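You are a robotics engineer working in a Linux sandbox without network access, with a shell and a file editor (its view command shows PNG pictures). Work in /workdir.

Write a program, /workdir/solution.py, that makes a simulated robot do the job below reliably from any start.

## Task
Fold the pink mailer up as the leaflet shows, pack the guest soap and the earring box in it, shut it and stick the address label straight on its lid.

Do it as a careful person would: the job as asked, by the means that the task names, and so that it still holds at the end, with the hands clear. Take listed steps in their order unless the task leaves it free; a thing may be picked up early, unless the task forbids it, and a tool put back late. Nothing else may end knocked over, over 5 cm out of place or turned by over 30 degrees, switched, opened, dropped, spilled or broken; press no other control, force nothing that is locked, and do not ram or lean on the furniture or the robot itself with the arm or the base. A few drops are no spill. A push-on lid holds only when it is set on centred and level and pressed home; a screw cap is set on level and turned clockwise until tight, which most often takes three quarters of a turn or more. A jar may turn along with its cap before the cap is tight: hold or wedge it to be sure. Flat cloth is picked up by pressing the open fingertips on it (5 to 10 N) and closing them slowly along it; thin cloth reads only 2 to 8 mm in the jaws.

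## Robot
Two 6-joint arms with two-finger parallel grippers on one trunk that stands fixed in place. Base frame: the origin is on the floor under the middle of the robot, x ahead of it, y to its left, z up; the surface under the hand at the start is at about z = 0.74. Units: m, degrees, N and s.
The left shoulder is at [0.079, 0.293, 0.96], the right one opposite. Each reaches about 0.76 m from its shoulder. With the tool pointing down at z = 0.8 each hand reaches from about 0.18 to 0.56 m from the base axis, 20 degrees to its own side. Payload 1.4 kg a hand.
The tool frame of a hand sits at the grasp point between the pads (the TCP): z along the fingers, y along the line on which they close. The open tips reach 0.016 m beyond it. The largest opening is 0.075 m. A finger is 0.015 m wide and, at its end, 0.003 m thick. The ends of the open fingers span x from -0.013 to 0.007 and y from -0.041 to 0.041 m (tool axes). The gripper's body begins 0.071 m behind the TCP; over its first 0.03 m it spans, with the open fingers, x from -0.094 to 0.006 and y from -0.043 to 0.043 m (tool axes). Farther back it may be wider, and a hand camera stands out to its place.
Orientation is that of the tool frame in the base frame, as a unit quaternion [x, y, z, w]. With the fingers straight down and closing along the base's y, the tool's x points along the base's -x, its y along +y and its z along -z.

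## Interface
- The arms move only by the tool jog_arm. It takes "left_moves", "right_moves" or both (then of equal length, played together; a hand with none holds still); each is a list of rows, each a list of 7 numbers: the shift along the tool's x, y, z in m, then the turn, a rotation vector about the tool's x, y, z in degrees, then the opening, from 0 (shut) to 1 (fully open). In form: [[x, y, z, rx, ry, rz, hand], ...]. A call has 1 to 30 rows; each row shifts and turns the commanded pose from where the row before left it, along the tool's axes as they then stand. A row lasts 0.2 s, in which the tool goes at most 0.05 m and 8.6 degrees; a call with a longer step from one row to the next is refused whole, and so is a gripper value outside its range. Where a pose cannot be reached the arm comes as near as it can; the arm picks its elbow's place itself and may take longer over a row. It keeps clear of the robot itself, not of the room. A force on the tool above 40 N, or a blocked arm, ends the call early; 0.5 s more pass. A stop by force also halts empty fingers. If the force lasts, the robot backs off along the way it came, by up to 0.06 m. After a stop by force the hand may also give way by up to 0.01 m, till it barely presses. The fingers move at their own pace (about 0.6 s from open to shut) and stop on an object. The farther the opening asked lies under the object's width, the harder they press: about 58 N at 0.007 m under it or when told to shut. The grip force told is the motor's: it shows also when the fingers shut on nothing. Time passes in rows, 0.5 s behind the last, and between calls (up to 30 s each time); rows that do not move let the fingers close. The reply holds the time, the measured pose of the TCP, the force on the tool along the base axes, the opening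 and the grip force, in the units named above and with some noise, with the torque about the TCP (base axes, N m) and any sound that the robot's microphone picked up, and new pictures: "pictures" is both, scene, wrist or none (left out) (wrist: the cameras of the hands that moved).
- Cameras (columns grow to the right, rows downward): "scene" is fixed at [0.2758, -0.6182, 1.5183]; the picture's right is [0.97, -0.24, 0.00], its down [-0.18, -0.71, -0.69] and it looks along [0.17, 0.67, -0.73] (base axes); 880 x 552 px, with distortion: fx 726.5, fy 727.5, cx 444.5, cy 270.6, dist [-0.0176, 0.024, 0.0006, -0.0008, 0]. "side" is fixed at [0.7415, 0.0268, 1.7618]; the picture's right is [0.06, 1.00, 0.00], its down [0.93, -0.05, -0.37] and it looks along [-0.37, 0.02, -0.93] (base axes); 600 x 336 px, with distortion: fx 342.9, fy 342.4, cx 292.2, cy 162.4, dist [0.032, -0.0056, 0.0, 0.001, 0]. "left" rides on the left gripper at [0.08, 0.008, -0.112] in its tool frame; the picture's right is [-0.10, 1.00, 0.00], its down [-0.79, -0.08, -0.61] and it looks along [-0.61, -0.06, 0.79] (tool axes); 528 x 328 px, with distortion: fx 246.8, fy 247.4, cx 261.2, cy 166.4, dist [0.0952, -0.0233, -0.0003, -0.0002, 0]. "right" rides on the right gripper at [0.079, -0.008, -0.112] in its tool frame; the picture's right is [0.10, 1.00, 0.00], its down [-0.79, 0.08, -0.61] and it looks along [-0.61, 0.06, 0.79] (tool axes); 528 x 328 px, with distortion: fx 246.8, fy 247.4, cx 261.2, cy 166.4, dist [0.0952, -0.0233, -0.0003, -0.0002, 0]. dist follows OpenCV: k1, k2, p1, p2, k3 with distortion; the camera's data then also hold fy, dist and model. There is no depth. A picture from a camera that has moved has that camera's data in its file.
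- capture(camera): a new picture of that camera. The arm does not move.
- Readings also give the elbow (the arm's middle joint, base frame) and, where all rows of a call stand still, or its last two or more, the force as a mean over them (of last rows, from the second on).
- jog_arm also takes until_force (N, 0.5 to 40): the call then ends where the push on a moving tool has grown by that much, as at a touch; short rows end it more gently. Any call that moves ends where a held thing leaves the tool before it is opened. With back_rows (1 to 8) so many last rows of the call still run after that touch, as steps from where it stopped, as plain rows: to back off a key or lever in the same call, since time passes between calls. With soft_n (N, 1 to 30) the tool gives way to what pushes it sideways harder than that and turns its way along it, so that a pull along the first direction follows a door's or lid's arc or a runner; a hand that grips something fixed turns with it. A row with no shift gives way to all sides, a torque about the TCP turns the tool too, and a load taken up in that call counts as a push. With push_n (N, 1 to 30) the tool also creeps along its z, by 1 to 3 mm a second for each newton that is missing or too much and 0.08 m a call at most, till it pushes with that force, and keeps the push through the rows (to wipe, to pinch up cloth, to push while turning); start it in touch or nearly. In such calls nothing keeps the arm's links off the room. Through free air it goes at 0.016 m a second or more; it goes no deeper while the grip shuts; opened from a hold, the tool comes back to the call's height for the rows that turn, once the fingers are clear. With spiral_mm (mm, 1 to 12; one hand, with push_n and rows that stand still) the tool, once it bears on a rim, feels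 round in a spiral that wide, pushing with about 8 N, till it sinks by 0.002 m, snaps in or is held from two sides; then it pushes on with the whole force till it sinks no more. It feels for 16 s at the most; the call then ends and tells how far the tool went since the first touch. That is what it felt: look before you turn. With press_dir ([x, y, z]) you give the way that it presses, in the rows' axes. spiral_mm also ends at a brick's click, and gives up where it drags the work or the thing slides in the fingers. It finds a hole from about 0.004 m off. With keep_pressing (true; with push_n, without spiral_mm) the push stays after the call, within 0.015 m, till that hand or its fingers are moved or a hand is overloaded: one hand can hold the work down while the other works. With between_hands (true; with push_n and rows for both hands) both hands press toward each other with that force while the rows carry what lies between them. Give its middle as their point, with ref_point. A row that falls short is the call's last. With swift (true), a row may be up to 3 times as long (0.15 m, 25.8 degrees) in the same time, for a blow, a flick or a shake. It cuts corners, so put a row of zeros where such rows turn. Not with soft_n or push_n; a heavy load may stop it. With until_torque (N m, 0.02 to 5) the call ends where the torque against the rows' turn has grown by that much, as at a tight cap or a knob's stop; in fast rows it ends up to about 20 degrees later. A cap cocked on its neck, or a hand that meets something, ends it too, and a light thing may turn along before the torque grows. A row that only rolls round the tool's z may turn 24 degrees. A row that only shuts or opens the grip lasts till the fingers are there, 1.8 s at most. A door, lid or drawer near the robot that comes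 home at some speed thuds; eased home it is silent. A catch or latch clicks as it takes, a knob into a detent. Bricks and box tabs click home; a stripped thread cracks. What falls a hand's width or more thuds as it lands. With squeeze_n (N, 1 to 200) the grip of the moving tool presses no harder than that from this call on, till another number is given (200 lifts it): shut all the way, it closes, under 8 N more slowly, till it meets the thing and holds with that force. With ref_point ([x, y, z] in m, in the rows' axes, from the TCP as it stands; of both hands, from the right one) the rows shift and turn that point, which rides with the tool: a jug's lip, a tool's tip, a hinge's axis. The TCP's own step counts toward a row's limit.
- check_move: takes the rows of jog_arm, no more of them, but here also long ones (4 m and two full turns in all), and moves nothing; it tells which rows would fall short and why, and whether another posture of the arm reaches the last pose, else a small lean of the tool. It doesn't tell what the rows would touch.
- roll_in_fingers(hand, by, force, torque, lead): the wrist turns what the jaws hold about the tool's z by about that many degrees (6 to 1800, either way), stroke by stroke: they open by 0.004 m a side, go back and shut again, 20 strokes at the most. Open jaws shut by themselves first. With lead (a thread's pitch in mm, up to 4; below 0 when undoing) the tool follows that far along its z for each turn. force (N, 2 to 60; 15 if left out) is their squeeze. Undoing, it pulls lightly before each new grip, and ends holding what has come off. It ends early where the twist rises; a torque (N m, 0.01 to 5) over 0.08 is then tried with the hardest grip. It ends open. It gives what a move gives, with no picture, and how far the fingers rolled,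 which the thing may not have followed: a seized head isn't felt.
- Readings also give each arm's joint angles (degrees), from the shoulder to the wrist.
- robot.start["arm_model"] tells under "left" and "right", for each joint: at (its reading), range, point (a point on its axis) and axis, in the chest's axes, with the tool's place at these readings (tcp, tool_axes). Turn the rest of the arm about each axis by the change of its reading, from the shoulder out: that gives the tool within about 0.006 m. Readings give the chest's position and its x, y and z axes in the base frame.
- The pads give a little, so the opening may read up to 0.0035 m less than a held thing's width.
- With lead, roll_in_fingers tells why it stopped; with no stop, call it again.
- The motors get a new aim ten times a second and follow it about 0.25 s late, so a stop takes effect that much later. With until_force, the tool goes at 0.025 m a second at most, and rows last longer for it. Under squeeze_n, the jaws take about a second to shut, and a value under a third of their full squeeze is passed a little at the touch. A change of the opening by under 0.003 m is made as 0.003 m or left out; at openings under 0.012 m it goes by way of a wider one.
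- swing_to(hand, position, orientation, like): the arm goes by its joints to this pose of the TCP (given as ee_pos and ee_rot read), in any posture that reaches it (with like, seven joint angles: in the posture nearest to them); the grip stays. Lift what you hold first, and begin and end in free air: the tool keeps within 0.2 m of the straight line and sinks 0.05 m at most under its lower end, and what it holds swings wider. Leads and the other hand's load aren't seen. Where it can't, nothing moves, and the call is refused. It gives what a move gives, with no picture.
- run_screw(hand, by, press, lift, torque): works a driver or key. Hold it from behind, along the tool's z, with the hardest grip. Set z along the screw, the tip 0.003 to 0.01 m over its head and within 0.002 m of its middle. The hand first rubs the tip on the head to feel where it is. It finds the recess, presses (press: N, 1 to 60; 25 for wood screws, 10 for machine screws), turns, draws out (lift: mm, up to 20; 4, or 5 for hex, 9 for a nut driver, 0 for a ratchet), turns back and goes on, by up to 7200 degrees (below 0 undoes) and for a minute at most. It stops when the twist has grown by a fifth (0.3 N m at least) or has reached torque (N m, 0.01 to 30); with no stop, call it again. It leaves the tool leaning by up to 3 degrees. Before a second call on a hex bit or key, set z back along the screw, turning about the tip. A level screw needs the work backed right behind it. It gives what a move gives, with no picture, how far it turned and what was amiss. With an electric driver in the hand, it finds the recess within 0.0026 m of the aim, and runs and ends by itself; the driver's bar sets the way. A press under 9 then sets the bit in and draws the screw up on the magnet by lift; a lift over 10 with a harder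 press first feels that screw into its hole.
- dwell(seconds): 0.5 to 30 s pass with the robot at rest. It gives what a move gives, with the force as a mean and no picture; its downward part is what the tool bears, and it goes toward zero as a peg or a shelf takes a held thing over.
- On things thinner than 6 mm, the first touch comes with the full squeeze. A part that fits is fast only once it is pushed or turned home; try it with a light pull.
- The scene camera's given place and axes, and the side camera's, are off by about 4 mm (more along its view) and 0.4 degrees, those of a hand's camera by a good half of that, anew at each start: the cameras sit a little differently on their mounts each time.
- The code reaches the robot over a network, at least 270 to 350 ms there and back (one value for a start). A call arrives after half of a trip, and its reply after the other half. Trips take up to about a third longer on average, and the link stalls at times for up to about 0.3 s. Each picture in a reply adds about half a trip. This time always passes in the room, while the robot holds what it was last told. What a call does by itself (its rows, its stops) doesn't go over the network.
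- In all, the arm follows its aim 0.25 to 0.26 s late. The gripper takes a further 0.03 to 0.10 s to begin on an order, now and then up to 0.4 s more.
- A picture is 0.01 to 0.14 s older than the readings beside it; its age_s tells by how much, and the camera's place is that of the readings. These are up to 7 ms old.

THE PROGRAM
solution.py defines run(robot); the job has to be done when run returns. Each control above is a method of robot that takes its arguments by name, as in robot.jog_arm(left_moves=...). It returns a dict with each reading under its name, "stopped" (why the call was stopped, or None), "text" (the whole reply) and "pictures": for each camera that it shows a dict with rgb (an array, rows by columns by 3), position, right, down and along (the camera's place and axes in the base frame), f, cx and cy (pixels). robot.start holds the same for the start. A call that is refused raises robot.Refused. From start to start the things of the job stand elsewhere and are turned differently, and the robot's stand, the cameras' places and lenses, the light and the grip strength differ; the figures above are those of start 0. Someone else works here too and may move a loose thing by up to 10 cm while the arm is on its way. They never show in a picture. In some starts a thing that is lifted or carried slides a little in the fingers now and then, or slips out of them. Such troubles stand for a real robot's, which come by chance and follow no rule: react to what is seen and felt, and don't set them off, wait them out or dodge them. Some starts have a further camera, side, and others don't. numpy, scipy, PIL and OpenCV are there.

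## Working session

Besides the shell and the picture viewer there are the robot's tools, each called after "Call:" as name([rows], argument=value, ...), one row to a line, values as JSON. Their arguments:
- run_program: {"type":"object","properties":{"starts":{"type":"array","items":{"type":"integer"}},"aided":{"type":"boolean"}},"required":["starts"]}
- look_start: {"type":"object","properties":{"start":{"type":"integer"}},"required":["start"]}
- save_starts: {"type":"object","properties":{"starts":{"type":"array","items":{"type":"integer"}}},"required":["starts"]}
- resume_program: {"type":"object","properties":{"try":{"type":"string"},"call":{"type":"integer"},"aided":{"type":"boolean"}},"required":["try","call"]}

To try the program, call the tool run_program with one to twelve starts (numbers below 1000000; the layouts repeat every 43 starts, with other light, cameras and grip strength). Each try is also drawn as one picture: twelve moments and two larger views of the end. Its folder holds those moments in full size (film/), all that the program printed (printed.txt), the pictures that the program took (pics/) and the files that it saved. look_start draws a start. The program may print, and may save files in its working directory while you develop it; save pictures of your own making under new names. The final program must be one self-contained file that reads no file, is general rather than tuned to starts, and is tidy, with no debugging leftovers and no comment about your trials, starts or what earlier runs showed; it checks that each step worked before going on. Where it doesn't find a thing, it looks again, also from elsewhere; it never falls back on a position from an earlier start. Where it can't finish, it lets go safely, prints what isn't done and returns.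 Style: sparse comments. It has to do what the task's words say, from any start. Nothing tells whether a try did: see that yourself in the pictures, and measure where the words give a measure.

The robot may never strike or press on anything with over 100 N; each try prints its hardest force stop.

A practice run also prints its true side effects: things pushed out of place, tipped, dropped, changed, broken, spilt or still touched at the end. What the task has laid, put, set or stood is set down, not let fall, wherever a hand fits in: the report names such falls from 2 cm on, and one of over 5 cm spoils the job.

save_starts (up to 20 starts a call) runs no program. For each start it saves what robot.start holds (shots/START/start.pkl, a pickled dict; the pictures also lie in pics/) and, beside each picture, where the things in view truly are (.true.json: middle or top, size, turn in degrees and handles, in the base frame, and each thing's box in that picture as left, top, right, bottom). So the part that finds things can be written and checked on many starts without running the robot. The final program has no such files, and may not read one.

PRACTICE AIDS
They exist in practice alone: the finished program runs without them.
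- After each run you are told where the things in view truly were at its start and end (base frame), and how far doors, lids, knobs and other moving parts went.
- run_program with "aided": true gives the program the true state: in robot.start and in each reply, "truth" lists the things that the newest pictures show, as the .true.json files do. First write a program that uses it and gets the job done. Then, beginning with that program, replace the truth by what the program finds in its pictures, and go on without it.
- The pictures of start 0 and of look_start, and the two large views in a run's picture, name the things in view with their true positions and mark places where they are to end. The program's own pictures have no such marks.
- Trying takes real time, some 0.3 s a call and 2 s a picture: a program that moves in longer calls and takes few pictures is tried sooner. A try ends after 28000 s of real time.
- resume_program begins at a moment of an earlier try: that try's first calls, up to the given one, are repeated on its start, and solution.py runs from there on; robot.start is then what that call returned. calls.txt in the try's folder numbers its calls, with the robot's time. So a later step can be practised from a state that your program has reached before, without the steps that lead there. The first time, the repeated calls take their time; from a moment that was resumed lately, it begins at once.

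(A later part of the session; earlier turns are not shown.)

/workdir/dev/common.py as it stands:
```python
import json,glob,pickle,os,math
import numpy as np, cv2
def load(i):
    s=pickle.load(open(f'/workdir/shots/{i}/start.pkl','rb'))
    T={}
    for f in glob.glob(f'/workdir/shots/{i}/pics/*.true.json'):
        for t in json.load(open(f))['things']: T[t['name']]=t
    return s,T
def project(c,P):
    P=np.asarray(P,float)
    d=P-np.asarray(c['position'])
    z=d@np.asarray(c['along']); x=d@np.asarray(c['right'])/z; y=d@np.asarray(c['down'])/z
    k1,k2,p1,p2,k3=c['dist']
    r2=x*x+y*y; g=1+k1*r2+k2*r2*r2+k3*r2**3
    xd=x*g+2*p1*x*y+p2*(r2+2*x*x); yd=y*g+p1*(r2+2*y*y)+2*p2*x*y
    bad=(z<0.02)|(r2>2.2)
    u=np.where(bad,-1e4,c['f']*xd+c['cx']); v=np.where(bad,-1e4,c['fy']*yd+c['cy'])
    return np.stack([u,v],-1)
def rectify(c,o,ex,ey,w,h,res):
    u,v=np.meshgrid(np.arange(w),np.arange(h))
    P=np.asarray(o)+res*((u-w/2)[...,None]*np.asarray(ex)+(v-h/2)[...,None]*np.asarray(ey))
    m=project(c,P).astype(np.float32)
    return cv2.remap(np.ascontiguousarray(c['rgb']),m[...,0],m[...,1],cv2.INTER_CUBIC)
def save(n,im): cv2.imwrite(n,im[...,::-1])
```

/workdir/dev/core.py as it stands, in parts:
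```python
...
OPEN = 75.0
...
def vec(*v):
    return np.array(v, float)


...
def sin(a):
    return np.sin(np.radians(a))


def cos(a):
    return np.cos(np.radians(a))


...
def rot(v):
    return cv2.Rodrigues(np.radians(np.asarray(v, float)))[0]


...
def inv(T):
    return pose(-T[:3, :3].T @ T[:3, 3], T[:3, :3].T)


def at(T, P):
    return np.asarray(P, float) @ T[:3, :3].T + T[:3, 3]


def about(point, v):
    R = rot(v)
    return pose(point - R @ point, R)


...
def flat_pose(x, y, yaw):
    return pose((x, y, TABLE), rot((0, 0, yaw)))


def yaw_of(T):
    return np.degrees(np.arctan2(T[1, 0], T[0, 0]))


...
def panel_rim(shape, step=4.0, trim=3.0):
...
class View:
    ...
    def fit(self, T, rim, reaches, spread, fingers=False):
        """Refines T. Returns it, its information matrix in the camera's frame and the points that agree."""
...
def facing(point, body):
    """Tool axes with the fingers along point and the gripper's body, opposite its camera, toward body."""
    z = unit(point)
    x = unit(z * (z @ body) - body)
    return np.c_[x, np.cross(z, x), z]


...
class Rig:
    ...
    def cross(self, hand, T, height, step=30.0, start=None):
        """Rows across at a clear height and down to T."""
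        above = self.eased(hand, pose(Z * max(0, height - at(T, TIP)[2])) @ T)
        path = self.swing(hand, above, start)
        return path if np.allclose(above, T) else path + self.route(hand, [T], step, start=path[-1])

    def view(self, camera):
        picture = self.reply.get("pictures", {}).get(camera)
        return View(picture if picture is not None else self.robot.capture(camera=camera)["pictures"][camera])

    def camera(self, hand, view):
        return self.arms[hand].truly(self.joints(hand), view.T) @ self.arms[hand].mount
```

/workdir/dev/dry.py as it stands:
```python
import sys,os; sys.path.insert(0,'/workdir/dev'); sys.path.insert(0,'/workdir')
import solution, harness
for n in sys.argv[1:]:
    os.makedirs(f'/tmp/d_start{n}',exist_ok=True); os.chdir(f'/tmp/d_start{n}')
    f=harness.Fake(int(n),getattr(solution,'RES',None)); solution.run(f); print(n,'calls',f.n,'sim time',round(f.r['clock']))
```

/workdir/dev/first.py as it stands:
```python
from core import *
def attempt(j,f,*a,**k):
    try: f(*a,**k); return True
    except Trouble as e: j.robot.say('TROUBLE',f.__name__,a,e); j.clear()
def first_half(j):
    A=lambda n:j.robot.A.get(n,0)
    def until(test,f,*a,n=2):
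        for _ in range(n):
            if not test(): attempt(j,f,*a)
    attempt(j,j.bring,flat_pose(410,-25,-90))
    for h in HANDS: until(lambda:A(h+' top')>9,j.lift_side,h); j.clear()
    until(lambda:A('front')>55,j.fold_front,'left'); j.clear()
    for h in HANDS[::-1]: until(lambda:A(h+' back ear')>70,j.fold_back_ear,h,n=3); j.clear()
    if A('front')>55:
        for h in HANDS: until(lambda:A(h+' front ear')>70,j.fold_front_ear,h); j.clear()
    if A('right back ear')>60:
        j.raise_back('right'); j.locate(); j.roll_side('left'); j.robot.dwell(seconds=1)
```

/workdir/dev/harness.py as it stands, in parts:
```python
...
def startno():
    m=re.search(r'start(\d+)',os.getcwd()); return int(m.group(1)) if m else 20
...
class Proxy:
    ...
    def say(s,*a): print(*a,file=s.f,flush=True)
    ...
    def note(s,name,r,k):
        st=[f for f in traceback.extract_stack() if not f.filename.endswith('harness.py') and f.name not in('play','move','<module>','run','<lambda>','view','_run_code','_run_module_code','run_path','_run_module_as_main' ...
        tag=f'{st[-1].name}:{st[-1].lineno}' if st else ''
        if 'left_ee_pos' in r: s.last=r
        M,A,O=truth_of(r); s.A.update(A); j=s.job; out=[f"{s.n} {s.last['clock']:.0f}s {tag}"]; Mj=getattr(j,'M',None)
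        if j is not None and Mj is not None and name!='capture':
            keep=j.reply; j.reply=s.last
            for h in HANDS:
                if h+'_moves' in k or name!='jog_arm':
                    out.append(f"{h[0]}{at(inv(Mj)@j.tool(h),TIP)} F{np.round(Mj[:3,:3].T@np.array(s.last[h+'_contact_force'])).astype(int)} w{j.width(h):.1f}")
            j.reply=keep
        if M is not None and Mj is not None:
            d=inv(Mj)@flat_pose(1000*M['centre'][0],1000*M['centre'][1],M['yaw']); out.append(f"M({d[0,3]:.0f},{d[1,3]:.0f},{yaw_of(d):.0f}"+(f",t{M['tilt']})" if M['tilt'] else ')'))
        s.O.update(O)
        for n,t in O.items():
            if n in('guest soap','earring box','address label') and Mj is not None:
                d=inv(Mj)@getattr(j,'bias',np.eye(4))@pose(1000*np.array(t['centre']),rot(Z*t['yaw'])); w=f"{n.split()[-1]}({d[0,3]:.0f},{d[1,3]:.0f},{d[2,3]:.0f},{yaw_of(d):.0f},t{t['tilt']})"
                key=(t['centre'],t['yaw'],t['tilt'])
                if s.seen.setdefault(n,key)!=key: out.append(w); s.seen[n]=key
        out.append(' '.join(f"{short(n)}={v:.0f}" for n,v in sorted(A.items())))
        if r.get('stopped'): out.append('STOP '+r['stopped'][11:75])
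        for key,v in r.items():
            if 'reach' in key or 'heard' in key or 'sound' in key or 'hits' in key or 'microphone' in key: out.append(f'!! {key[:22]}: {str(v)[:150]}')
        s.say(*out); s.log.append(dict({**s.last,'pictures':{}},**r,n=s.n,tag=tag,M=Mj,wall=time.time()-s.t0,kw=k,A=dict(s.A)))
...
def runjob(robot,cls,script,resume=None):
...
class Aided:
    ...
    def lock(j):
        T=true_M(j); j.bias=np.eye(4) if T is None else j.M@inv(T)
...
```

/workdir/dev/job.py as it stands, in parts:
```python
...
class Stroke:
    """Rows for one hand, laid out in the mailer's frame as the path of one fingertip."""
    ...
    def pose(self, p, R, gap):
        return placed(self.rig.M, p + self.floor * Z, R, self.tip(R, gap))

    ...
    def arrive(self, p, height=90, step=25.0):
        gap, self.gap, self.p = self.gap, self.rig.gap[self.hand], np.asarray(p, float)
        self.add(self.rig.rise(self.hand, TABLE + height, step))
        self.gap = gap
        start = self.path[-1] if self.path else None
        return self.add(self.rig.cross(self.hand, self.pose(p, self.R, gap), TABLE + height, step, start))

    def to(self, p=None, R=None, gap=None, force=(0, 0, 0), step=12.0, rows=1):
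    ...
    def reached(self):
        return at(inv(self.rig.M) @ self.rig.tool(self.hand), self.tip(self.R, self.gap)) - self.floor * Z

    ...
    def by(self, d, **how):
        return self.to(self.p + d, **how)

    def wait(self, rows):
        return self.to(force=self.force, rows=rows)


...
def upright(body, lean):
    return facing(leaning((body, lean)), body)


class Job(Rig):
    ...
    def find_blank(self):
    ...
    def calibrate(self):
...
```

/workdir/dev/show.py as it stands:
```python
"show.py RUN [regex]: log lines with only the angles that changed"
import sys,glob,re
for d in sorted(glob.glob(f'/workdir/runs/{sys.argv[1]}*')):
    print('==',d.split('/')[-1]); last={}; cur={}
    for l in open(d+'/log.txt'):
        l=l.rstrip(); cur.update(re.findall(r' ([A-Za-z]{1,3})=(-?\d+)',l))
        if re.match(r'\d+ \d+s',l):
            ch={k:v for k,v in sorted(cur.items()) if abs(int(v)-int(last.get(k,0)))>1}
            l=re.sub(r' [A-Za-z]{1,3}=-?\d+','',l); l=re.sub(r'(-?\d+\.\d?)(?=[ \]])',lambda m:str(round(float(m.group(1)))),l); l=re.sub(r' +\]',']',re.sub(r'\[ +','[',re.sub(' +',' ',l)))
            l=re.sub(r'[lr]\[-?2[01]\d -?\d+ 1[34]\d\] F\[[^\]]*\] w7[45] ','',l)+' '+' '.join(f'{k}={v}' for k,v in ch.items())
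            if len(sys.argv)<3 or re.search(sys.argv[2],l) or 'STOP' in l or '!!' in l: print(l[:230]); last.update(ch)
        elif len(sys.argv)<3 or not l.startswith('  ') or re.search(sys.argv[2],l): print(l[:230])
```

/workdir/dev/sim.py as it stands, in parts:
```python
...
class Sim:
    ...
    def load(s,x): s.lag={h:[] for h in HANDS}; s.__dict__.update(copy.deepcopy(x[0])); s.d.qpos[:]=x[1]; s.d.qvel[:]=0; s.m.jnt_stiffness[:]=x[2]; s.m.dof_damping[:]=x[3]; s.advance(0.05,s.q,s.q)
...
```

View /workdir/out/a.png

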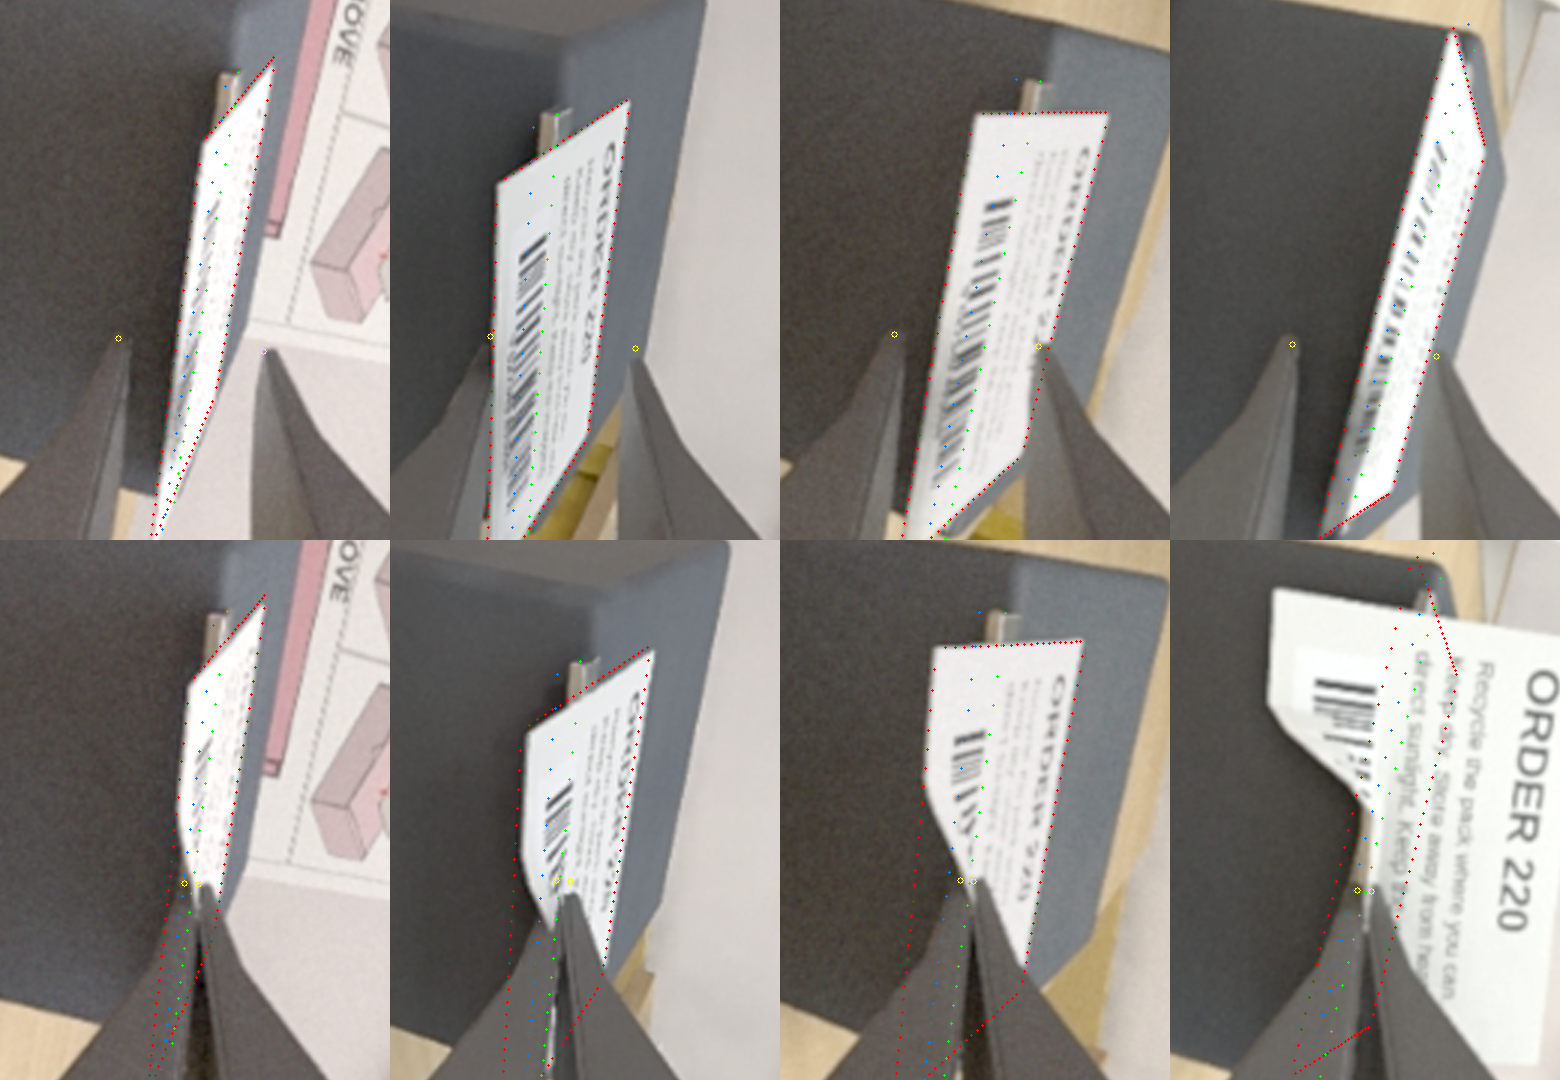

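```bash
cd /workdir; sed -i "s/if n in('guest soap','earring box','address label') and/if n in('guest soap','earring box','address label','label feeder') and/" dev/harness.py
cat > solution.py <<'E'
import sys; sys.path.insert(0,'/workdir/dev')
from harness import *
from job import *
from first import *
RES=None
class J(Aided,Job): pass
rim=panel_rim([(-45,-33),(45,-33),(45,33),(-45,33)],3); rim[:,0,2]=0
def grip(turn,pitch,side):
    z=rot(Z*turn)@(Y*cos(pitch)-Z*sin(pitch)); return facing(z,side*np.cross(z,Z))
def script(j):
    pitch,x,y,sq,acts={20:(6,0,-20,200,'back up'),63:(12,0,-20,200,'peel up'),106:(6,34,-20,200,'back up'),149:(12,0,-20,200,'down roll side up'),192:(10,0,-25,7,'jerk'),235:(8,0,-12,200,'fwd up')}[startno()]
    j.find_blank(); j.calibrate(); j.lock()
    t=j.robot.O.get('address label') or common.load(20)[1]['address label']
    j.M=j.bias@flat_pose(1000*t['centre'][0],1000*t['centre'][1],t['yaw'])
    j.run(Stroke(j,'right',upright(Y,25),gap=OPEN).arrive((0,-30,130),130),pictures='wrist')
    if not isinstance(j.robot.rb,Fake):
        v=j.view('right'); v.T=j.camera('right',v); v.pink=v.log.min(2); v.dark=-9
        T,_,good=v.fit(inv(v.T)@j.M@pose((0,0,75.3)),rim,(22,12,6,3,3),[15]*3+[2]*3); P=v.T@T
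        M=pose(P[:3,3]-Z*75,rot(Z*yaw_of(P))); j.bias=M@inv(j.M)@j.bias; j.M=M
    R=grip(-15,pitch,1)if pitch>10 and 0 else grip(0,pitch,1); p=vec(x,y,75+(-10-y)*sin(pitch)); z=R[:,2]
    st=Stroke(j,'right',R,gap=24).arrive(p-35*z*(1,1,0),150).to(p,step=8); j.run(st,pictures='wrist')
    j.run(st.to(2*p-st.reached()).wait(1),pictures='wrist'); base=st.p.copy()
    j.run(st.to(gap=0).wait(3),pictures='wrist',squeeze_n=sq)
    go=lambda s:j.run(s.wait(1),pictures='wrist')
    H=vec(0,-10,75)
    def turn(v,c):
        T=about(c,v); go(st.to(at(T,st.p),T[:3,:3]@st.R,rows=3))
    for a in acts.split():
        j.robot.say('  ',a)
        try:
            if a=='back':
                for d in (6,10,14,14): go(st.by(-Y*d,step=3))
            if a=='fwd':
                for d in (10,-10,-10,-15): go(st.by(Y*d,step=3))
            if a=='up':
                for d in (4,6,10): go(st.by(Z*d,step=3))
            if a=='jerk': go(st.by(vec(0,-25,25),step=40))
            if a=='peel':
                for d in (15,15,15,15): turn(-X*d,H)
            if a=='down':
                for d in (-4,-4,8): go(st.by(Z*d,step=3))
            if a=='roll':
                for d in (10,10,-30,10): turn(Y*d,H)
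            if a=='side':
                for d in (20,-20): go(st.by(X*d,step=4))
        except Unreachable as e: j.robot.say('  unreachable')
def run(robot): runjob(robot,J,script,RES)
E
for n in 63 106 149 192 235; do ln -sfn 20 shots/$n; done; python3 dev/dry.py 20 63 106 149 192 235 2>&1 | grep -v '^  '; grep -l unreach /tmp/d_start*/log.txt
```

```text
20 calls 15 sim time 40
63 calls 15 sim time 43
106 calls 15 sim time 40
149 calls 20 sim time 49
192 calls 9 sim time 27
235 calls 15 sim time 40
```

Call:
run_program(starts=[20,63,106,149,192,235], aided=true)

```text
start 20: the program ran to its end; ended at 43 s after 15 calls; force stops 0; side effects: order label is still touched; picture: runs/029_start20/film.png
truly, at the start (base frame, m): pink mailer middle [0.438, 0.045, 0.741], turned -86.0 degrees; guest soap middle [0.679, 0.22, 0.749], turned 51.0 degrees; pink mailer inside top [0.442, 0.046, 0.743], turned -86.0 degrees; earring box middle [0.375, 0.306, 0.749], turned -77.0 degrees; address label middle [0.61, -0.24, 0.815], turned -64.0 degrees; pink mailer right front ear middle [0.365, -0.073, 0.741], turned to -0.0 degrees (shut 90.0, open 0.0); pink mailer front wall middle [0.356, 0.04, 0.741], turned to 0.0 degrees (shut 90.0, open 0.0); pink mailer left front ear middle [0.349, 0.152, 0.741], turned to -0.0 degrees (shut 90.0, open 0.0); pink mailer left inner wall middle [0.424, 0.236, 0.741], turned to -0.0 degrees (shut 90.0, open 0.0); pink mailer left wall top middle [0.426, 0.203, 0.741], turned to -0.0 degrees (shut 90.0, open 0.0); pink mailer left outer wall middle [0.429, 0.169, 0.741], turned to -0.0 degrees (shut 90.0, open 0.0); pink mailer right outer wall middle [0.446, -0.078, 0.741], turned to -0.0 degrees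 (shut 90.0, open 0.0); pink mailer right wall top middle [0.449, -0.112, 0.741], turned to -0.0 degrees (shut 90.0, open 0.0); pink mailer right inner wall middle [0.451, -0.145, 0.741], turned to -0.0 degrees (shut 90.0, open 0.0); pink mailer left back ear middle [0.51, 0.163, 0.741], turned to 0.0 degrees (shut 90.0, open 0.0); pink mailer right back ear middle [0.526, -0.061, 0.741], turned to 0.0 degrees (shut 90.0, open 0.0)
truly, at the end (base frame, m): pink mailer middle [0.438, 0.045, 0.741], turned -86.0 degrees; guest soap middle [0.679, 0.22, 0.749], turned 51.0 degrees; pink mailer inside top [0.442, 0.046, 0.743], turned -86.0 degrees; earring box middle [0.375, 0.306, 0.749], turned -77.0 degrees; address label middle [0.573, -0.261, 0.817], turned -67.0 degrees; label feeder middle [0.619, -0.242, 0.777], turned -67.0 degrees; pink mailer left inner wall middle [0.424, 0.236, 0.741], turned to -0.0 degrees (shut 90.0, open 0.0); pink mailer left wall top middle [0.426, 0.203, 0.741], turned to -0.0 degrees (shut 90.0, open 0.0); pink mailer left outer wall middle [0.429, 0.169, 0.741], turned to -0.0 degrees (shut 90.0, open 0.0); pink mailer left front ear middle [0.349, 0.152, 0.741], turned to -0.0 degrees (shut 90.0, open 0.0); pink mailer left back ear middle [0.51, 0.163, 0.741], turned to 0.0 degrees (shut 90.0, open 0.0); pink mailer right inner wall middle [0.451, -0.145, 0.741], turned to -0.0 degrees (shut 90.0, open 0.0); pink mailer right wall top middle [0.449, -0.112, 0.741], turned to -0.0 degrees (shut 90.0, open 0.0); pink mailer left lid wing middle [0.592, 0.161, 0.741], turned to 0.0 degrees (shut 90.0, open 0.0); pink mailer front wall middle [0.356, 0.04, 0.741], turned to 0.0 degrees (shut 90.0, open 0.0); pink mailer right back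 ear middle [0.526, -0.061, 0.741], turned to 0.0 degrees (shut 90.0, open 0.0)
truly, parts that move: pink mailer right front ear turns from 90 (shut) to 0 (open) degrees: -0 at the start, -0 to -0 on the way, -0 at the end; pink mailer front wall turns from 90 (shut) to 0 (open) degrees: 0 at the start, 0 to 0 on the way, 0 at the end; pink mailer left front ear turns from 90 (shut) to 0 (open) degrees: -0 at the start, -0 to -0 on the way, -0 at the end; pink mailer left inner wall turns from 90 (shut) to 0 (open) degrees: -0 at the start, -0 to -0 on the way, -0 at the end; pink mailer left wall top turns from 90 (shut) to 0 (open) degrees: -0 at the start, -0 to -0 on the way, -0 at the end; pink mailer left outer wall turns from 90 (shut) to 0 (open) degrees: -0 at the start, -0 to -0 on the way, -0 at the end; pink mailer right outer wall turns from 90 (shut) to 0 (open) degrees: -0 at the start, -0 to -0 on the way, -0 at the end; pink mailer right wall top turns from 90 (shut) to 0 (open) degrees: -0 at the start, -0 to -0 on the way, -0 at the end

start 63: the program ran to its end; ended at 46 s after 15 calls; force stops 0; side effects: order label is still touched; picture: runs/029_start63/film.png
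truly, at the start (base frame, m): pink mailer middle [0.438, 0.045, 0.741], turned -86.0 degrees; guest soap middle [0.679, 0.219, 0.749], turned 51.0 degrees; pink mailer inside top [0.442, 0.046, 0.743], turned -86.0 degrees; earring box middle [0.375, 0.306, 0.749], turned -77.0 degrees; address label middle [0.61, -0.24, 0.815], turned -64.0 degrees; pink mailer left front ear middle [0.349, 0.152, 0.741], turned to -0.0 degrees (shut 90.0, open 0.0); pink mailer left outer wall middle [0.429, 0.169, 0.741], turned to -0.0 degrees (shut 90.0, open 0.0); pink mailer left wall top middle [0.426, 0.203, 0.741], turned to -0.0 degrees (shut 90.0, open 0.0); pink mailer left inner wall middle [0.424, 0.236, 0.741], turned to -0.0 degrees (shut 90.0, open 0.0); pink mailer front wall middle [0.356, 0.039, 0.741], turned to 0.0 degrees (shut 90.0, open 0.0); pink mailer left back ear middle [0.51, 0.163, 0.741], turned to 0.0 degrees (shut 90.0, open 0.0); pink mailer right front ear middle [0.365, -0.073, 0.741], turned to -0.0 degrees (shut 90.0, open 0.0); pink mailer back wall middle [0.52, 0.051, 0.741], turned to -0.0 degrees (shut 90.0, open 0.0); pink mailer right outer wall middle [0.446, -0.078, 0.741], turned to -0.0 degrees (shut 90.0, open 0.0); pink mailer right wall top middle [0.449, -0.112, 0.741], turned to -0.0 degrees (shut 90.0, open 0.0); pink mailer left lid wing middle [0.592, 0.161, 0.741], turned to 0.0 degrees (shut 90.0, open 0.0)
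truly, at the end (base frame, m): pink mailer middle [0.438, 0.045, 0.741], turned -86.0 degrees; guest soap middle [0.679, 0.219, 0.749], turned 51.0 degrees; pink mailer inside top [0.442, 0.046, 0.743], turned -86.0 degrees; earring box middle [0.375, 0.306, 0.749], turned -77.0 degrees; address label middle [0.61, -0.241, 0.827], turned -64.0 degrees; label feeder middle [0.655, -0.219, 0.778], turned -64.0 degrees; pink mailer left inner wall middle [0.424, 0.236, 0.741], turned to -0.0 degrees (shut 90.0, open 0.0); pink mailer left wall top middle [0.426, 0.203, 0.741], turned to -0.0 degrees (shut 90.0, open 0.0); pink mailer left outer wall middle [0.429, 0.169, 0.741], turned to -0.0 degrees (shut 90.0, open 0.0); pink mailer left front ear middle [0.349, 0.152, 0.741], turned to -0.0 degrees (shut 90.0, open 0.0); pink mailer left back ear middle [0.51, 0.163, 0.741], turned to 0.0 degrees (shut 90.0, open 0.0); pink mailer right inner wall middle [0.451, -0.145, 0.741], turned to -0.0 degrees (shut 90.0, open 0.0); pink mailer front wall middle [0.356, 0.039, 0.741], turned to 0.0 degrees (shut 90.0, open 0.0); pink mailer left lid wing middle [0.592, 0.161, 0.741], turned to 0.0 degrees (shut 90.0, open 0.0); pink mailer right wall top middle [0.449, -0.112, 0.741], turned to -0.0 degrees (shut 90.0, open 0.0); pink mailer right back ear middle [0.526, -0.061, 0.741], turned to 0.0 degrees (shut 90.0, open 0.0)
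truly, parts that move: pink mailer left front ear turns from 90 (shut) to 0 (open) degrees: -0 at the start, -0 to -0 on the way, -0 at the end; pink mailer left outer wall turns from 90 (shut) to 0 (open) degrees: -0 at the start, -0 to -0 on the way, -0 at the end; pink mailer left wall top turns from 90 (shut) to 0 (open) degrees: -0 at the start, -0 to -0 on the way, -0 at the end; pink mailer left inner wall turns from 90 (shut) to 0 (open) degrees: -0 at the start, -0 to -0 on the way, -0 at the end; pink mailer front wall turns from 90 (shut) to 0 (open) degrees: 0 at the start, 0 to 0 on the way, 0 at the end; pink mailer left back ear turns from 90 (shut) to 0 (open) degrees: 0 at the start, 0 to 0 on the way, 0 at the end; pink mailer right front ear turns from 90 (shut) to 0 (open) degrees: -0 at the start, -0 to -0 on the way, -0 at the end; pink mailer back wall turns from 90 (shut) to 0 (open) degrees: -0 at the start, -0 to -0 on the way, -0 at the end

start 106: the program ran to its end; ended at 42 s after 15 calls; force stops 0; side effects: order label is still touched; picture: runs/029_start106/film.png
truly, at the start (base frame, m): pink mailer middle [0.438, 0.045, 0.741], turned -86.0 degrees; guest soap middle [0.679, 0.219, 0.749], turned 51.0 degrees; pink mailer inside top [0.442, 0.046, 0.743], turned -86.0 degrees; earring box middle [0.375, 0.306, 0.749], turned -77.0 degrees; address label middle [0.61, -0.24, 0.815], turned -64.0 degrees; pink mailer left front ear middle [0.349, 0.152, 0.741], turned to -0.0 degrees (shut 90.0, open 0.0); pink mailer left wall top middle [0.426, 0.203, 0.741], turned to -0.0 degrees (shut 90.0, open 0.0); pink mailer left inner wall middle [0.424, 0.236, 0.741], turned to -0.0 degrees (shut 90.0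, open 0.0); pink mailer left outer wall middle [0.429, 0.169, 0.741], turned to -0.0 degrees (shut 90.0, open 0.0); pink mailer front wall middle [0.356, 0.039, 0.741], turned to 0.0 degrees (shut 90.0, open 0.0); pink mailer left back ear middle [0.51, 0.163, 0.741], turned to 0.0 degrees (shut 90.0, open 0.0); pink mailer right front ear middle [0.365, -0.073, 0.741], turned to -0.0 degrees (shut 90.0, open 0.0); pink mailer back wall middle [0.52, 0.051, 0.741], turned to -0.0 degrees (shut 90.0, open 0.0); pink mailer left lid wing middle [0.592, 0.161, 0.741], turned to 0.0 degrees (shut 90.0, open 0.0); pink mailer right outer wall middle [0.446, -0.078, 0.741], turned to -0.0 degrees (shut 90.0, open 0.0); pink mailer right wall top middle [0.449, -0.112, 0.741], turned to -0.0 degrees (shut 90.0, open 0.0)
truly, at the end (base frame, m): pink mailer middle [0.438, 0.045, 0.741], turned -86.0 degrees; guest soap middle [0.679, 0.219, 0.749], turned 51.0 degrees; pink mailer inside top [0.442, 0.046, 0.743], turned -86.0 degrees; earring box middle [0.375, 0.306, 0.749], turned -77.0 degrees; address label middle [0.575, -0.262, 0.817], turned -67.0 degrees; label feeder middle [0.621, -0.242, 0.777], turned -67.0 degrees; pink mailer left inner wall middle [0.424, 0.236, 0.741], turned to -0.0 degrees (shut 90.0, open 0.0); pink mailer left wall top middle [0.426, 0.203, 0.741], turned to -0.0 degrees (shut 90.0, open 0.0); pink mailer left outer wall middle [0.429, 0.169, 0.741], turned to -0.0 degrees (shut 90.0, open 0.0); pink mailer left front ear middle [0.349, 0.152, 0.741], turned to -0.0 degrees (shut 90.0, open 0.0); pink mailer left back ear middle [0.51, 0.163, 0.741], turned to 0.0 degrees (shut 90.0, open 0.0); pink mailer right inner wall middle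 [0.451, -0.145, 0.741], turned to -0.0 degrees (shut 90.0, open 0.0); pink mailer front wall middle [0.356, 0.039, 0.741], turned to 0.0 degrees (shut 90.0, open 0.0); pink mailer left lid wing middle [0.592, 0.161, 0.741], turned to 0.0 degrees (shut 90.0, open 0.0); pink mailer back wall middle [0.52, 0.051, 0.741], turned to -0.0 degrees (shut 90.0, open 0.0); pink mailer right wall top middle [0.449, -0.112, 0.741], turned to -0.0 degrees (shut 90.0, open 0.0)
truly, parts that move: pink mailer left front ear turns from 90 (shut) to 0 (open) degrees: -0 at the start, -0 to -0 on the way, -0 at the end; pink mailer left wall top turns from 90 (shut) to 0 (open) degrees: -0 at the start, -0 to -0 on the way, -0 at the end; pink mailer left inner wall turns from 90 (shut) to 0 (open) degrees: -0 at the start, -0 to -0 on the way, -0 at the end; pink mailer left outer wall turns from 90 (shut) to 0 (open) degrees: -0 at the start, -0 to -0 on the way, -0 at the end; pink mailer front wall turns from 90 (shut) to 0 (open) degrees: 0 at the start, 0 to 0 on the way, 0 at the end; pink mailer left back ear turns from 90 (shut) to 0 (open) degrees: 0 at the start, 0 to 0 on the way, 0 at the end; pink mailer right front ear turns from 90 (shut) to 0 (open) degrees: -0 at the start, -0 to -0 on the way, -0 at the end; pink mailer back wall turns from 90 (shut) to 0 (open) degrees: -0 at the start, -0 to -0 on the way, -0 at the end

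start 149: the program ran to its end; ended at 52 s after 20 calls; force stops 0; side effects: order label is still touched; picture: runs/029_start149/film.png
truly, at the start (base frame, m): pink mailer middle [0.438, 0.045, 0.741], turned -86.0 degrees; guest soap middle [0.679, 0.219, 0.749], turned 51.0 degrees; pink mailer inside top [0.442, 0.046, 0.743], turned -86.0 degrees; earring box middle [0.375, 0.306, 0.749], turned -77.0 degrees; address label middle [0.61, -0.24, 0.815], turned -64.0 degrees; pink mailer left front ear middle [0.349, 0.152, 0.741], turned to -0.0 degrees (shut 90.0, open 0.0); pink mailer left wall top middle [0.426, 0.203, 0.741], turned to -0.0 degrees (shut 90.0, open 0.0); pink mailer left inner wall middle [0.424, 0.236, 0.741], turned to -0.0 degrees (shut 90.0, open 0.0); pink mailer left outer wall middle [0.429, 0.169, 0.741], turned to -0.0 degrees (shut 90.0, open 0.0); pink mailer right front ear middle [0.365, -0.073, 0.741], turned to -0.0 degrees (shut 90.0, open 0.0); pink mailer front wall middle [0.356, 0.039, 0.741], turned to 0.0 degrees (shut 90.0, open 0.0); pink mailer left back ear middle [0.51, 0.163, 0.741], turned to 0.0 degrees (shut 90.0, open 0.0); pink mailer right outer wall middle [0.446, -0.078, 0.741], turned to -0.0 degrees (shut 90.0, open 0.0); pink mailer right wall top middle [0.449, -0.112, 0.741], turned to -0.0 degrees (shut 90.0, open 0.0); pink mailer right inner wall middle [0.451, -0.145, 0.741], turned to -0.0 degrees (shut 90.0, open 0.0); pink mailer back wall middle [0.52, 0.051, 0.741], turned to -0.0 degrees (shut 90.0, open 0.0)
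truly, at the end (base frame, m): pink mailer middle [0.438, 0.045, 0.741], turned -86.0 degrees; guest soap middle [0.679, 0.219, 0.749], turned 51.0 degrees; pink mailer inside top [0.442, 0.046, 0.743], turned -86.0 degrees; earring box middle [0.375, 0.306, 0.749], turned -77.0 degrees; address label middle [0.609, -0.246, 0.828], turned -65.0 degrees; label feeder middle [0.655, -0.219, 0.777], turned -64.0 degrees; pink mailer left inner wall middle [0.424, 0.236, 0.741], turned to -0.0 degrees (shut 90.0, open 0.0); pink mailer left wall top middle [0.426, 0.203, 0.741], turned to -0.0 degrees (shut 90.0, open 0.0); pink mailer left outer wall middle [0.429, 0.169, 0.741], turned to -0.0 degrees (shut 90.0, open 0.0); pink mailer left front ear middle [0.349, 0.152, 0.741], turned to -0.0 degrees (shut 90.0, open 0.0); pink mailer left back ear middle [0.51, 0.163, 0.741], turned to 0.0 degrees (shut 90.0, open 0.0); pink mailer right inner wall middle [0.451, -0.145, 0.741], turned to -0.0 degrees (shut 90.0, open 0.0); pink mailer right wall top middle [0.449, -0.112, 0.741], turned to -0.0 degrees (shut 90.0, open 0.0); pink mailer left lid wing middle [0.592, 0.161, 0.741], turned to 0.0 degrees (shut 90.0, open 0.0); pink mailer front wall middle [0.356, 0.039, 0.741], turned to 0.0 degrees (shut 90.0, open 0.0); pink mailer right back ear middle [0.526, -0.061, 0.741], turned to 0.0 degrees (shut 90.0, open 0.0)
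truly, parts that move: pink mailer left front ear turns from 90 (shut) to 0 (open) degrees: -0 at the start, -0 to -0 on the way, -0 at the end; pink mailer left wall top turns from 90 (shut) to 0 (open) degrees: -0 at the start, -0 to -0 on the way, -0 at the end; pink mailer left inner wall turns from 90 (shut) to 0 (open) degrees: -0 at the start, -0 to -0 on the way, -0 at the end; pink mailer left outer wall turns from 90 (shut) to 0 (open) degrees: -0 at the start, -0 to -0 on the way, -0 at the end; pink mailer right front ear turns from 90 (shut) to 0 (open) degrees: -0 at the start, -0 to -0 on the way, -0 at the end; pink mailer front wall turns from 90 (shut) to 0 (open) degrees: 0 at the start, 0 to 0 on the way, 0 at the end; pink mailer left back ear turns from 90 (shut) to 0 (open) degrees: 0 at the start, 0 to 0 on the way, 0 at the end; pink mailer right outer wall turns from 90 (shut) to 0 (open) degrees: -0 at the start, -0 to -0 on the way, -0 at the end

start 192: the program ran to its end; ended at 30 s after 9 calls; force stops 0; side effects: order label is still touched; picture: runs/029_start192/film.png
truly, at the start (base frame, m): pink mailer middle [0.438, 0.045, 0.741], turned -86.0 degrees; guest soap middle [0.679, 0.219, 0.749], turned 51.0 degrees; pink mailer inside top [0.442, 0.046, 0.743], turned -86.0 degrees; earring box middle [0.375, 0.306, 0.749], turned -77.0 degrees; address label middle [0.61, -0.24, 0.815], turned -64.0 degrees; pink mailer left front ear middle [0.349, 0.152, 0.741], turned to -0.0 degrees (shut 90.0, open 0.0); pink mailer left wall top middle [0.426, 0.203, 0.741], turned to -0.0 degrees (shut 90.0, open 0.0); pink mailer left inner wall middle [0.424, 0.236, 0.741], turned to -0.0 degrees (shut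 90.0, open 0.0); pink mailer left outer wall middle [0.429, 0.169, 0.741], turned to -0.0 degrees (shut 90.0, open 0.0); pink mailer right front ear middle [0.365, -0.073, 0.741], turned to -0.0 degrees (shut 90.0, open 0.0); pink mailer front wall middle [0.356, 0.039, 0.741], turned to 0.0 degrees (shut 90.0, open 0.0); pink mailer left back ear middle [0.51, 0.163, 0.741], turned to 0.0 degrees (shut 90.0, open 0.0); pink mailer right outer wall middle [0.446, -0.078, 0.741], turned to -0.0 degrees (shut 90.0, open 0.0); pink mailer right wall top middle [0.449, -0.112, 0.741], turned to -0.0 degrees (shut 90.0, open 0.0); pink mailer right inner wall middle [0.451, -0.145, 0.741], turned to -0.0 degrees (shut 90.0, open 0.0); pink mailer back wall middle [0.52, 0.051, 0.741], turned to -0.0 degrees (shut 90.0, open 0.0)
truly, at the end (base frame, m): pink mailer middle [0.438, 0.045, 0.741], turned -86.0 degrees; guest soap middle [0.679, 0.219, 0.749], turned 51.0 degrees; pink mailer inside top [0.442, 0.046, 0.743], turned -86.0 degrees; earring box middle [0.375, 0.306, 0.749], turned -77.0 degrees; address label middle [0.591, -0.25, 0.819], turned -60.0 degrees; label feeder middle [0.635, -0.225, 0.777], turned -60.0 degrees; pink mailer left inner wall middle [0.424, 0.236, 0.741], turned to -0.0 degrees (shut 90.0, open 0.0); pink mailer left wall top middle [0.426, 0.203, 0.741], turned to -0.0 degrees (shut 90.0, open 0.0); pink mailer left outer wall middle [0.429, 0.169, 0.741], turned to -0.0 degrees (shut 90.0, open 0.0); pink mailer left front ear middle [0.349, 0.152, 0.741], turned to -0.0 degrees (shut 90.0, open 0.0); pink mailer left back ear middle [0.51, 0.163, 0.741], turned to 0.0 degrees (shut 90.0, open 0.0); pink mailer right inner wall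 middle [0.451, -0.145, 0.741], turned to -0.0 degrees (shut 90.0, open 0.0); pink mailer right wall top middle [0.449, -0.112, 0.741], turned to -0.0 degrees (shut 90.0, open 0.0); pink mailer left lid wing middle [0.592, 0.161, 0.741], turned to 0.0 degrees (shut 90.0, open 0.0); pink mailer front wall middle [0.356, 0.039, 0.741], turned to 0.0 degrees (shut 90.0, open 0.0); pink mailer right back ear middle [0.526, -0.061, 0.741], turned to 0.0 degrees (shut 90.0, open 0.0)
truly, parts that move: pink mailer left front ear turns from 90 (shut) to 0 (open) degrees: -0 at the start, -0 to -0 on the way, -0 at the end; pink mailer left wall top turns from 90 (shut) to 0 (open) degrees: -0 at the start, -0 to -0 on the way, -0 at the end; pink mailer left inner wall turns from 90 (shut) to 0 (open) degrees: -0 at the start, -0 to -0 on the way, -0 at the end; pink mailer left outer wall turns from 90 (shut) to 0 (open) degrees: -0 at the start, -0 to -0 on the way, -0 at the end; pink mailer right front ear turns from 90 (shut) to 0 (open) degrees: -0 at the start, -0 to -0 on the way, -0 at the end; pink mailer front wall turns from 90 (shut) to 0 (open) degrees: 0 at the start, 0 to 0 on the way, 0 at the end; pink mailer left back ear turns from 90 (shut) to 0 (open) degrees: 0 at the start, 0 to 0 on the way, 0 at the end; pink mailer right outer wall turns from 90 (shut) to 0 (open) degrees: -0 at the start, -0 to -0 on the way, -0 at the end

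start 235: the program ran to its end; ended at 44 s after 15 calls; force stops 0; side effects: order label is still touched; picture: runs/029_start235/film.png
truly, at the start (base frame, m): pink mailer middle [0.438, 0.045, 0.741], turned -86.0 degrees; guest soap middle [0.679, 0.219, 0.749], turned 51.0 degrees; pink mailer inside top [0.442, 0.046, 0.743], turned -86.0 degrees; earring box middle [0.375, 0.306, 0.749], turned -77.0 degrees; address label middle [0.61, -0.24, 0.815], turned -64.0 degrees; pink mailer right front ear middle [0.365, -0.073, 0.741], turned to -0.0 degrees (shut 90.0, open 0.0); pink mailer left front ear middle [0.349, 0.152, 0.741], turned to -0.0 degrees (shut 90.0, open 0.0); pink mailer left wall top middle [0.426, 0.203, 0.741], turned to -0.0 degrees (shut 90.0, open 0.0); pink mailer left inner wall middle [0.424, 0.236, 0.741], turned to -0.0 degrees (shut 90.0, open 0.0); pink mailer left outer wall middle [0.429, 0.169, 0.741], turned to -0.0 degrees (shut 90.0, open 0.0); pink mailer front wall middle [0.356, 0.039, 0.741], turned to 0.0 degrees (shut 90.0, open 0.0); pink mailer right outer wall middle [0.446, -0.078, 0.741], turned to -0.0 degrees (shut 90.0, open 0.0); pink mailer right wall top middle [0.449, -0.112, 0.741], turned to -0.0 degrees (shut 90.0, open 0.0); pink mailer right inner wall middle [0.451, -0.145, 0.741], turned to -0.0 degrees (shut 90.0, open 0.0); pink mailer left back ear middle [0.51, 0.163, 0.741], turned to 0.0 degrees (shut 90.0, open 0.0); pink mailer right back ear middle [0.526, -0.061, 0.741], turned to 0.0 degrees (shut 90.0, open 0.0)
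truly, at the end (base frame, m): pink mailer middle [0.438, 0.045, 0.741], turned -86.0 degrees; guest soap middle [0.679, 0.219, 0.749], turned 51.0 degrees; pink mailer inside top [0.442, 0.046, 0.743], turned -86.0 degrees; earring box middle [0.375, 0.306, 0.749], turned -77.0 degrees; address label middle [0.588, -0.252, 0.818], turned -65.0 degrees; label feeder middle [0.633, -0.231, 0.777], turned -65.0 degrees; pink mailer left inner wall middle [0.424, 0.236, 0.741], turned to -0.0 degrees (shut 90.0, open 0.0); pink mailer left wall top middle [0.426, 0.203, 0.741], turned to -0.0 degrees (shut 90.0, open 0.0); pink mailer left outer wall middle [0.429, 0.169, 0.741], turned to -0.0 degrees (shut 90.0, open 0.0); pink mailer left front ear middle [0.349, 0.152, 0.741], turned to -0.0 degrees (shut 90.0, open 0.0); pink mailer left back ear middle [0.51, 0.163, 0.741], turned to 0.0 degrees (shut 90.0, open 0.0); pink mailer right inner wall middle [0.451, -0.145, 0.741], turned to -0.0 degrees (shut 90.0, open 0.0); pink mailer right wall top middle [0.449, -0.112, 0.741], turned to -0.0 degrees (shut 90.0, open 0.0); pink mailer right back ear middle [0.526, -0.061, 0.741], turned to 0.0 degrees (shut 90.0, open 0.0); pink mailer left lid wing middle [0.592, 0.161, 0.741], turned to 0.0 degrees (shut 90.0, open 0.0); pink mailer front wall middle [0.356, 0.039, 0.741], turned to 0.0 degrees (shut 90.0, open 0.0)
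truly, parts that move: pink mailer right front ear turns from 90 (shut) to 0 (open) degrees: -0 at the start, -0 to -0 on the way, -0 at the end; pink mailer left front ear turns from 90 (shut) to 0 (open) degrees: -0 at the start, -0 to -0 on the way, -0 at the end; pink mailer left wall top turns from 90 (shut) to 0 (open) degrees: -0 at the start, -0 to -0 on the way, -0 at the end; pink mailer left inner wall turns from 90 (shut) to 0 (open) degrees: -0 at the start, -0 to -0 on the way, -0 at the end; pink mailer left outer wall turns from 90 (shut) to 0 (open) degrees: -0 at the start, -0 to -0 on the way, -0 at the end; pink mailer front wall turns from 90 (shut) to 0 (open) degrees: 0 at the start, 0 to 0 on the way, 0 at the end; pink mailer right outer wall turns from 90 (shut) to 0 (open) degrees: -0 at the start, -0 to -0 on the way, -0 at the end; pink mailer right wall top turns from 90 (shut) to 0 (open) degrees: -0 at the start, -0 to -0 on the way, -0 at the end
```

```bash
cd /workdir; python3 dev/show.py 029 | grep -v calibrate | sed -E 's/ M\([^)]*\)//; s/script:[0-9]+|turn:[0-9]+//' | cut -c1-150
```

```text
== 029_start106
5 17s  r[5 -24 136] F[-2 -5 0] w75 
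6 23s  r[32 -20 81] F[-1 -3 3] w24 
7 25s  r[34 -20 74] F[-2 -2 3] w24 
8 27s  r[34 -19 75] F[-4 -5 4] w0 label(0,-0,77,-0,t0) 
   back
9 29s  r[36 -21 76] F[1 11 0] w0 label(-0,-1,77,-0,t0) feeder(0,49,37,-0,t0) 
10 31s  r[36 -29 75] F[-2 16 1] w0 label(0,-7,76,-1,t3) feeder(1,45,40,-1,t3) 
11 34s  r[37 -45 76] F[0 14 0] w0 label(2,-22,77,-3,t0) feeder(5,28,37,-3,t0) 
12 36s  r[39 -58 76] F[-2 15 1] w0 label(4,-35,77,-3,t0) feeder(6,15,37,-3,t0) 
   up
13 38s  r[39 -60 76] F[0 13 -3] w0 label(4,-38,77,-3,t0) feeder(6,13,37,-3,t0) 
14 40s  r[39 -62 77] F[1 11 -7] w0 label(4,-39,77,-3,t0) feeder(7,11,37,-3,t0) 
15 42s  r[38 -63 78] F[0 10 -10] w0 label(4,-41,77,-3,t0) feeder(7,9,37,-3,t0) 
wall 145
== 029_start149
5 17s  r[5 -22 134] F[-3 -7 -1] w75 
6 23s  r[-3 -19 82] F[-2 -3 3] w24 
7 25s  r[0 -19 74] F[-1 -2 2] w24 
8 27s  r[0 -19 75] F[-2 -2 3] w0 label(-0,0,78,0,t0) 
   down
9 29s  r[1 -19 74] F[-5 -3 6] w0 label(-0,0,77,0,t0) 
10 30s  r[1 -19 74] F[-5 -4 6] w0 
11 32s  r[1 -19 76] F[2 7 0] w0 label(-0,0,78,0,t0) 
   roll
12 34s  r[0 -19 75] F[-3 -5 4] w0 label(-0,0,77,0,t0) 
13 36s  r[0 -19 78] F[0 -1 4] w0 label(3,-3,85,-1,t35) feeder(1,50,37,0,t0) 
14 39s  r[6 -21 73] F[1 1 -3] w0 label(8,-7,83,-1,t50) 
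15 41s  r[4 -20 72] F[-1 -3 3] w0 label(6,-6,82,-2,t54) 
   side
16 43s  r[24 -20 75] F[-2 -2 3] w0 label(25,-1,78,-2,t2) 
17 46s  r[1 -22 67] F[2 2 -4] w0 label(4,-10,75,-1,t61) 
   up
18 47s  r[2 -22 74] F[2 2 -4] w0 label(5,-4,77,-1,t26) 
19 49s  r[3 -21 83] F[2 2 -4] w0 label(5,-3,81,-1,t10) 
20 51s  r[2 -21 93] F[1 2 -4] w0 label(5,-4,88,-1,t20) 
wall 165
== 029_start192
5 17s  r[3 -26 134] F[-4 -8 -2] w75 
6 23s  r[0 -24 81] F[-2 -2 4] w24 
7 25s  r[0 -25 77] F[-1 -2 3] w24 
8 28s  r[0 -25 76] F[0 -1 1] w0 label(0,-0,77,-0,t0) 
   jerk
9 30s  r[5 -49 81] F[0 10 -10] w0 label(1,-21,79,4,t0) feeder(-3,29,37,4,t0) 
wall 89
== 029_start20
5 17s  r[3 -25 135] F[-3 -6 -2] w75 
6 24s  r[-1 -20 81] F[-1 -3 3] w25 
7 25s  r[-1 -20 74] F[-2 -2 3] w25 
8 28s  r[-1 -19 75] F[0 -4 2] w0 label(0,0,77,0,t0) 
   back
9 30s  r[2 -22 75] F[1 13 0] w0 label(-0,-1,76,-1,t0) feeder(0,49,37,0,t0) 
10 32s  r[2 -31 75] F[0 12 0] w0 label(1,-9,76,-3,t0) feeder(3,41,37,-3,t0) 
11 34s  r[4 -45 75] F[0 13 1] w0 label(2,-23,76,-3,t0) feeder(4,27,37,-3,t0) 
12 37s  r[4 -59 75] F[0 13 -1] w0 label(3,-37,76,-3,t0) feeder(5,13,37,-3,t0) 
   up
13 39s  r[4 -61 75] F[-1 8 0] w0 label(3,-39,77,-3,t0) feeder(5,11,37,-3,t0) 
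14 41s  r[4 -62 76] F[0 9 -4] w0 label(4,-41,77,-3,t0) feeder(6,9,37,-3,t0) 
15 43s  r[4 -63 77] F[1 8 -7] w0 label(3,-42,77,-3,t0) feeder(6,7,37,-3,t0) 
wall 141
== 029_start235
5 18s  r[3 -23 134] F[-4 -8 -2] w75 
6 24s  r[-1 -12 79] F[-1 -3 3] w24 
7 25s  r[0 -12 74] F[-1 -2 3] w24 
8 28s  r[1 -12 74] F[-3 -4 2] w0 label(0,0,77,0,t0) 
   fwd
9 30s  r[0 -8 74] F[-1 -24 7] w0 label(1,2,77,0,t0) feeder(0,51,38,1,t0) 
10 33s  r[2 -10 74] F[4 8 -1] w0 label(0,1,77,0,t0) feeder(0,51,37,0,t0) 
11 35s  r[4 -16 74] F[1 18 -1] w0 label(1,-3,76,-1,t1) feeder(1,48,38,-1,t1) 
12 37s  r[5 -32 74] F[1 13 0] w0 label(2,-20,77,-1,t0) feeder(2,30,37,-1,t0) 
   up
13 39s  r[5 -34 74] F[-1 10 -1] w0 label(2,-21,77,-1,t0) feeder(2,29,37,-1,t0) 
14 41s  r[4 -35 75] F[1 12 -3] w0 label(2,-22,77,-1,t0) feeder(2,28,37,-1,t0) 
15 43s  r[4 -37 76] F[2 10 -5] w0 label(1,-25,78,-1,t0) feeder(2,25,37,-1,t0) 
wall 160
== 029_start63
5 18s  r[3 -24 134] F[-3 -7 -2] w75 
6 24s  r[-1 -20 81] F[-1 -3 4] w24 
7 25s  r[-1 -19 76] F[-1 -4 3] w24 
8 28s  r[0 -19 75] F[0 -3 3] w0 label(0,-0,78,-0,t0) 
   peel
9 31s  r[-1 -19 78] F[-1 -4 -1] w0 label(0,-0,80,-0,t0) 
10 34s  r[-1 -17 81] F[3 0 -2] w0 label(0,-0,83,-0,t0) 
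11 37s  r[-1 -16 83] F[-2 -3 -2] w0 label(0,-0,85,-0,t0) 
12 40s  r[0 -13 85] F[-4 -6 -1] w0 label(0,-0,86,-0,t0) 
   up
13 42s  r[0 -13 86] F[-2 -5 -2] w0 
14 44s  r[2 -14 90] F[-2 -5 -4] w0 
15 46s  r[3 -15 94] F[-6 -5 -14] w0 label(1,-0,87,-0,t0) feeder(1,50,38,-0,t0) 
wall 168
```

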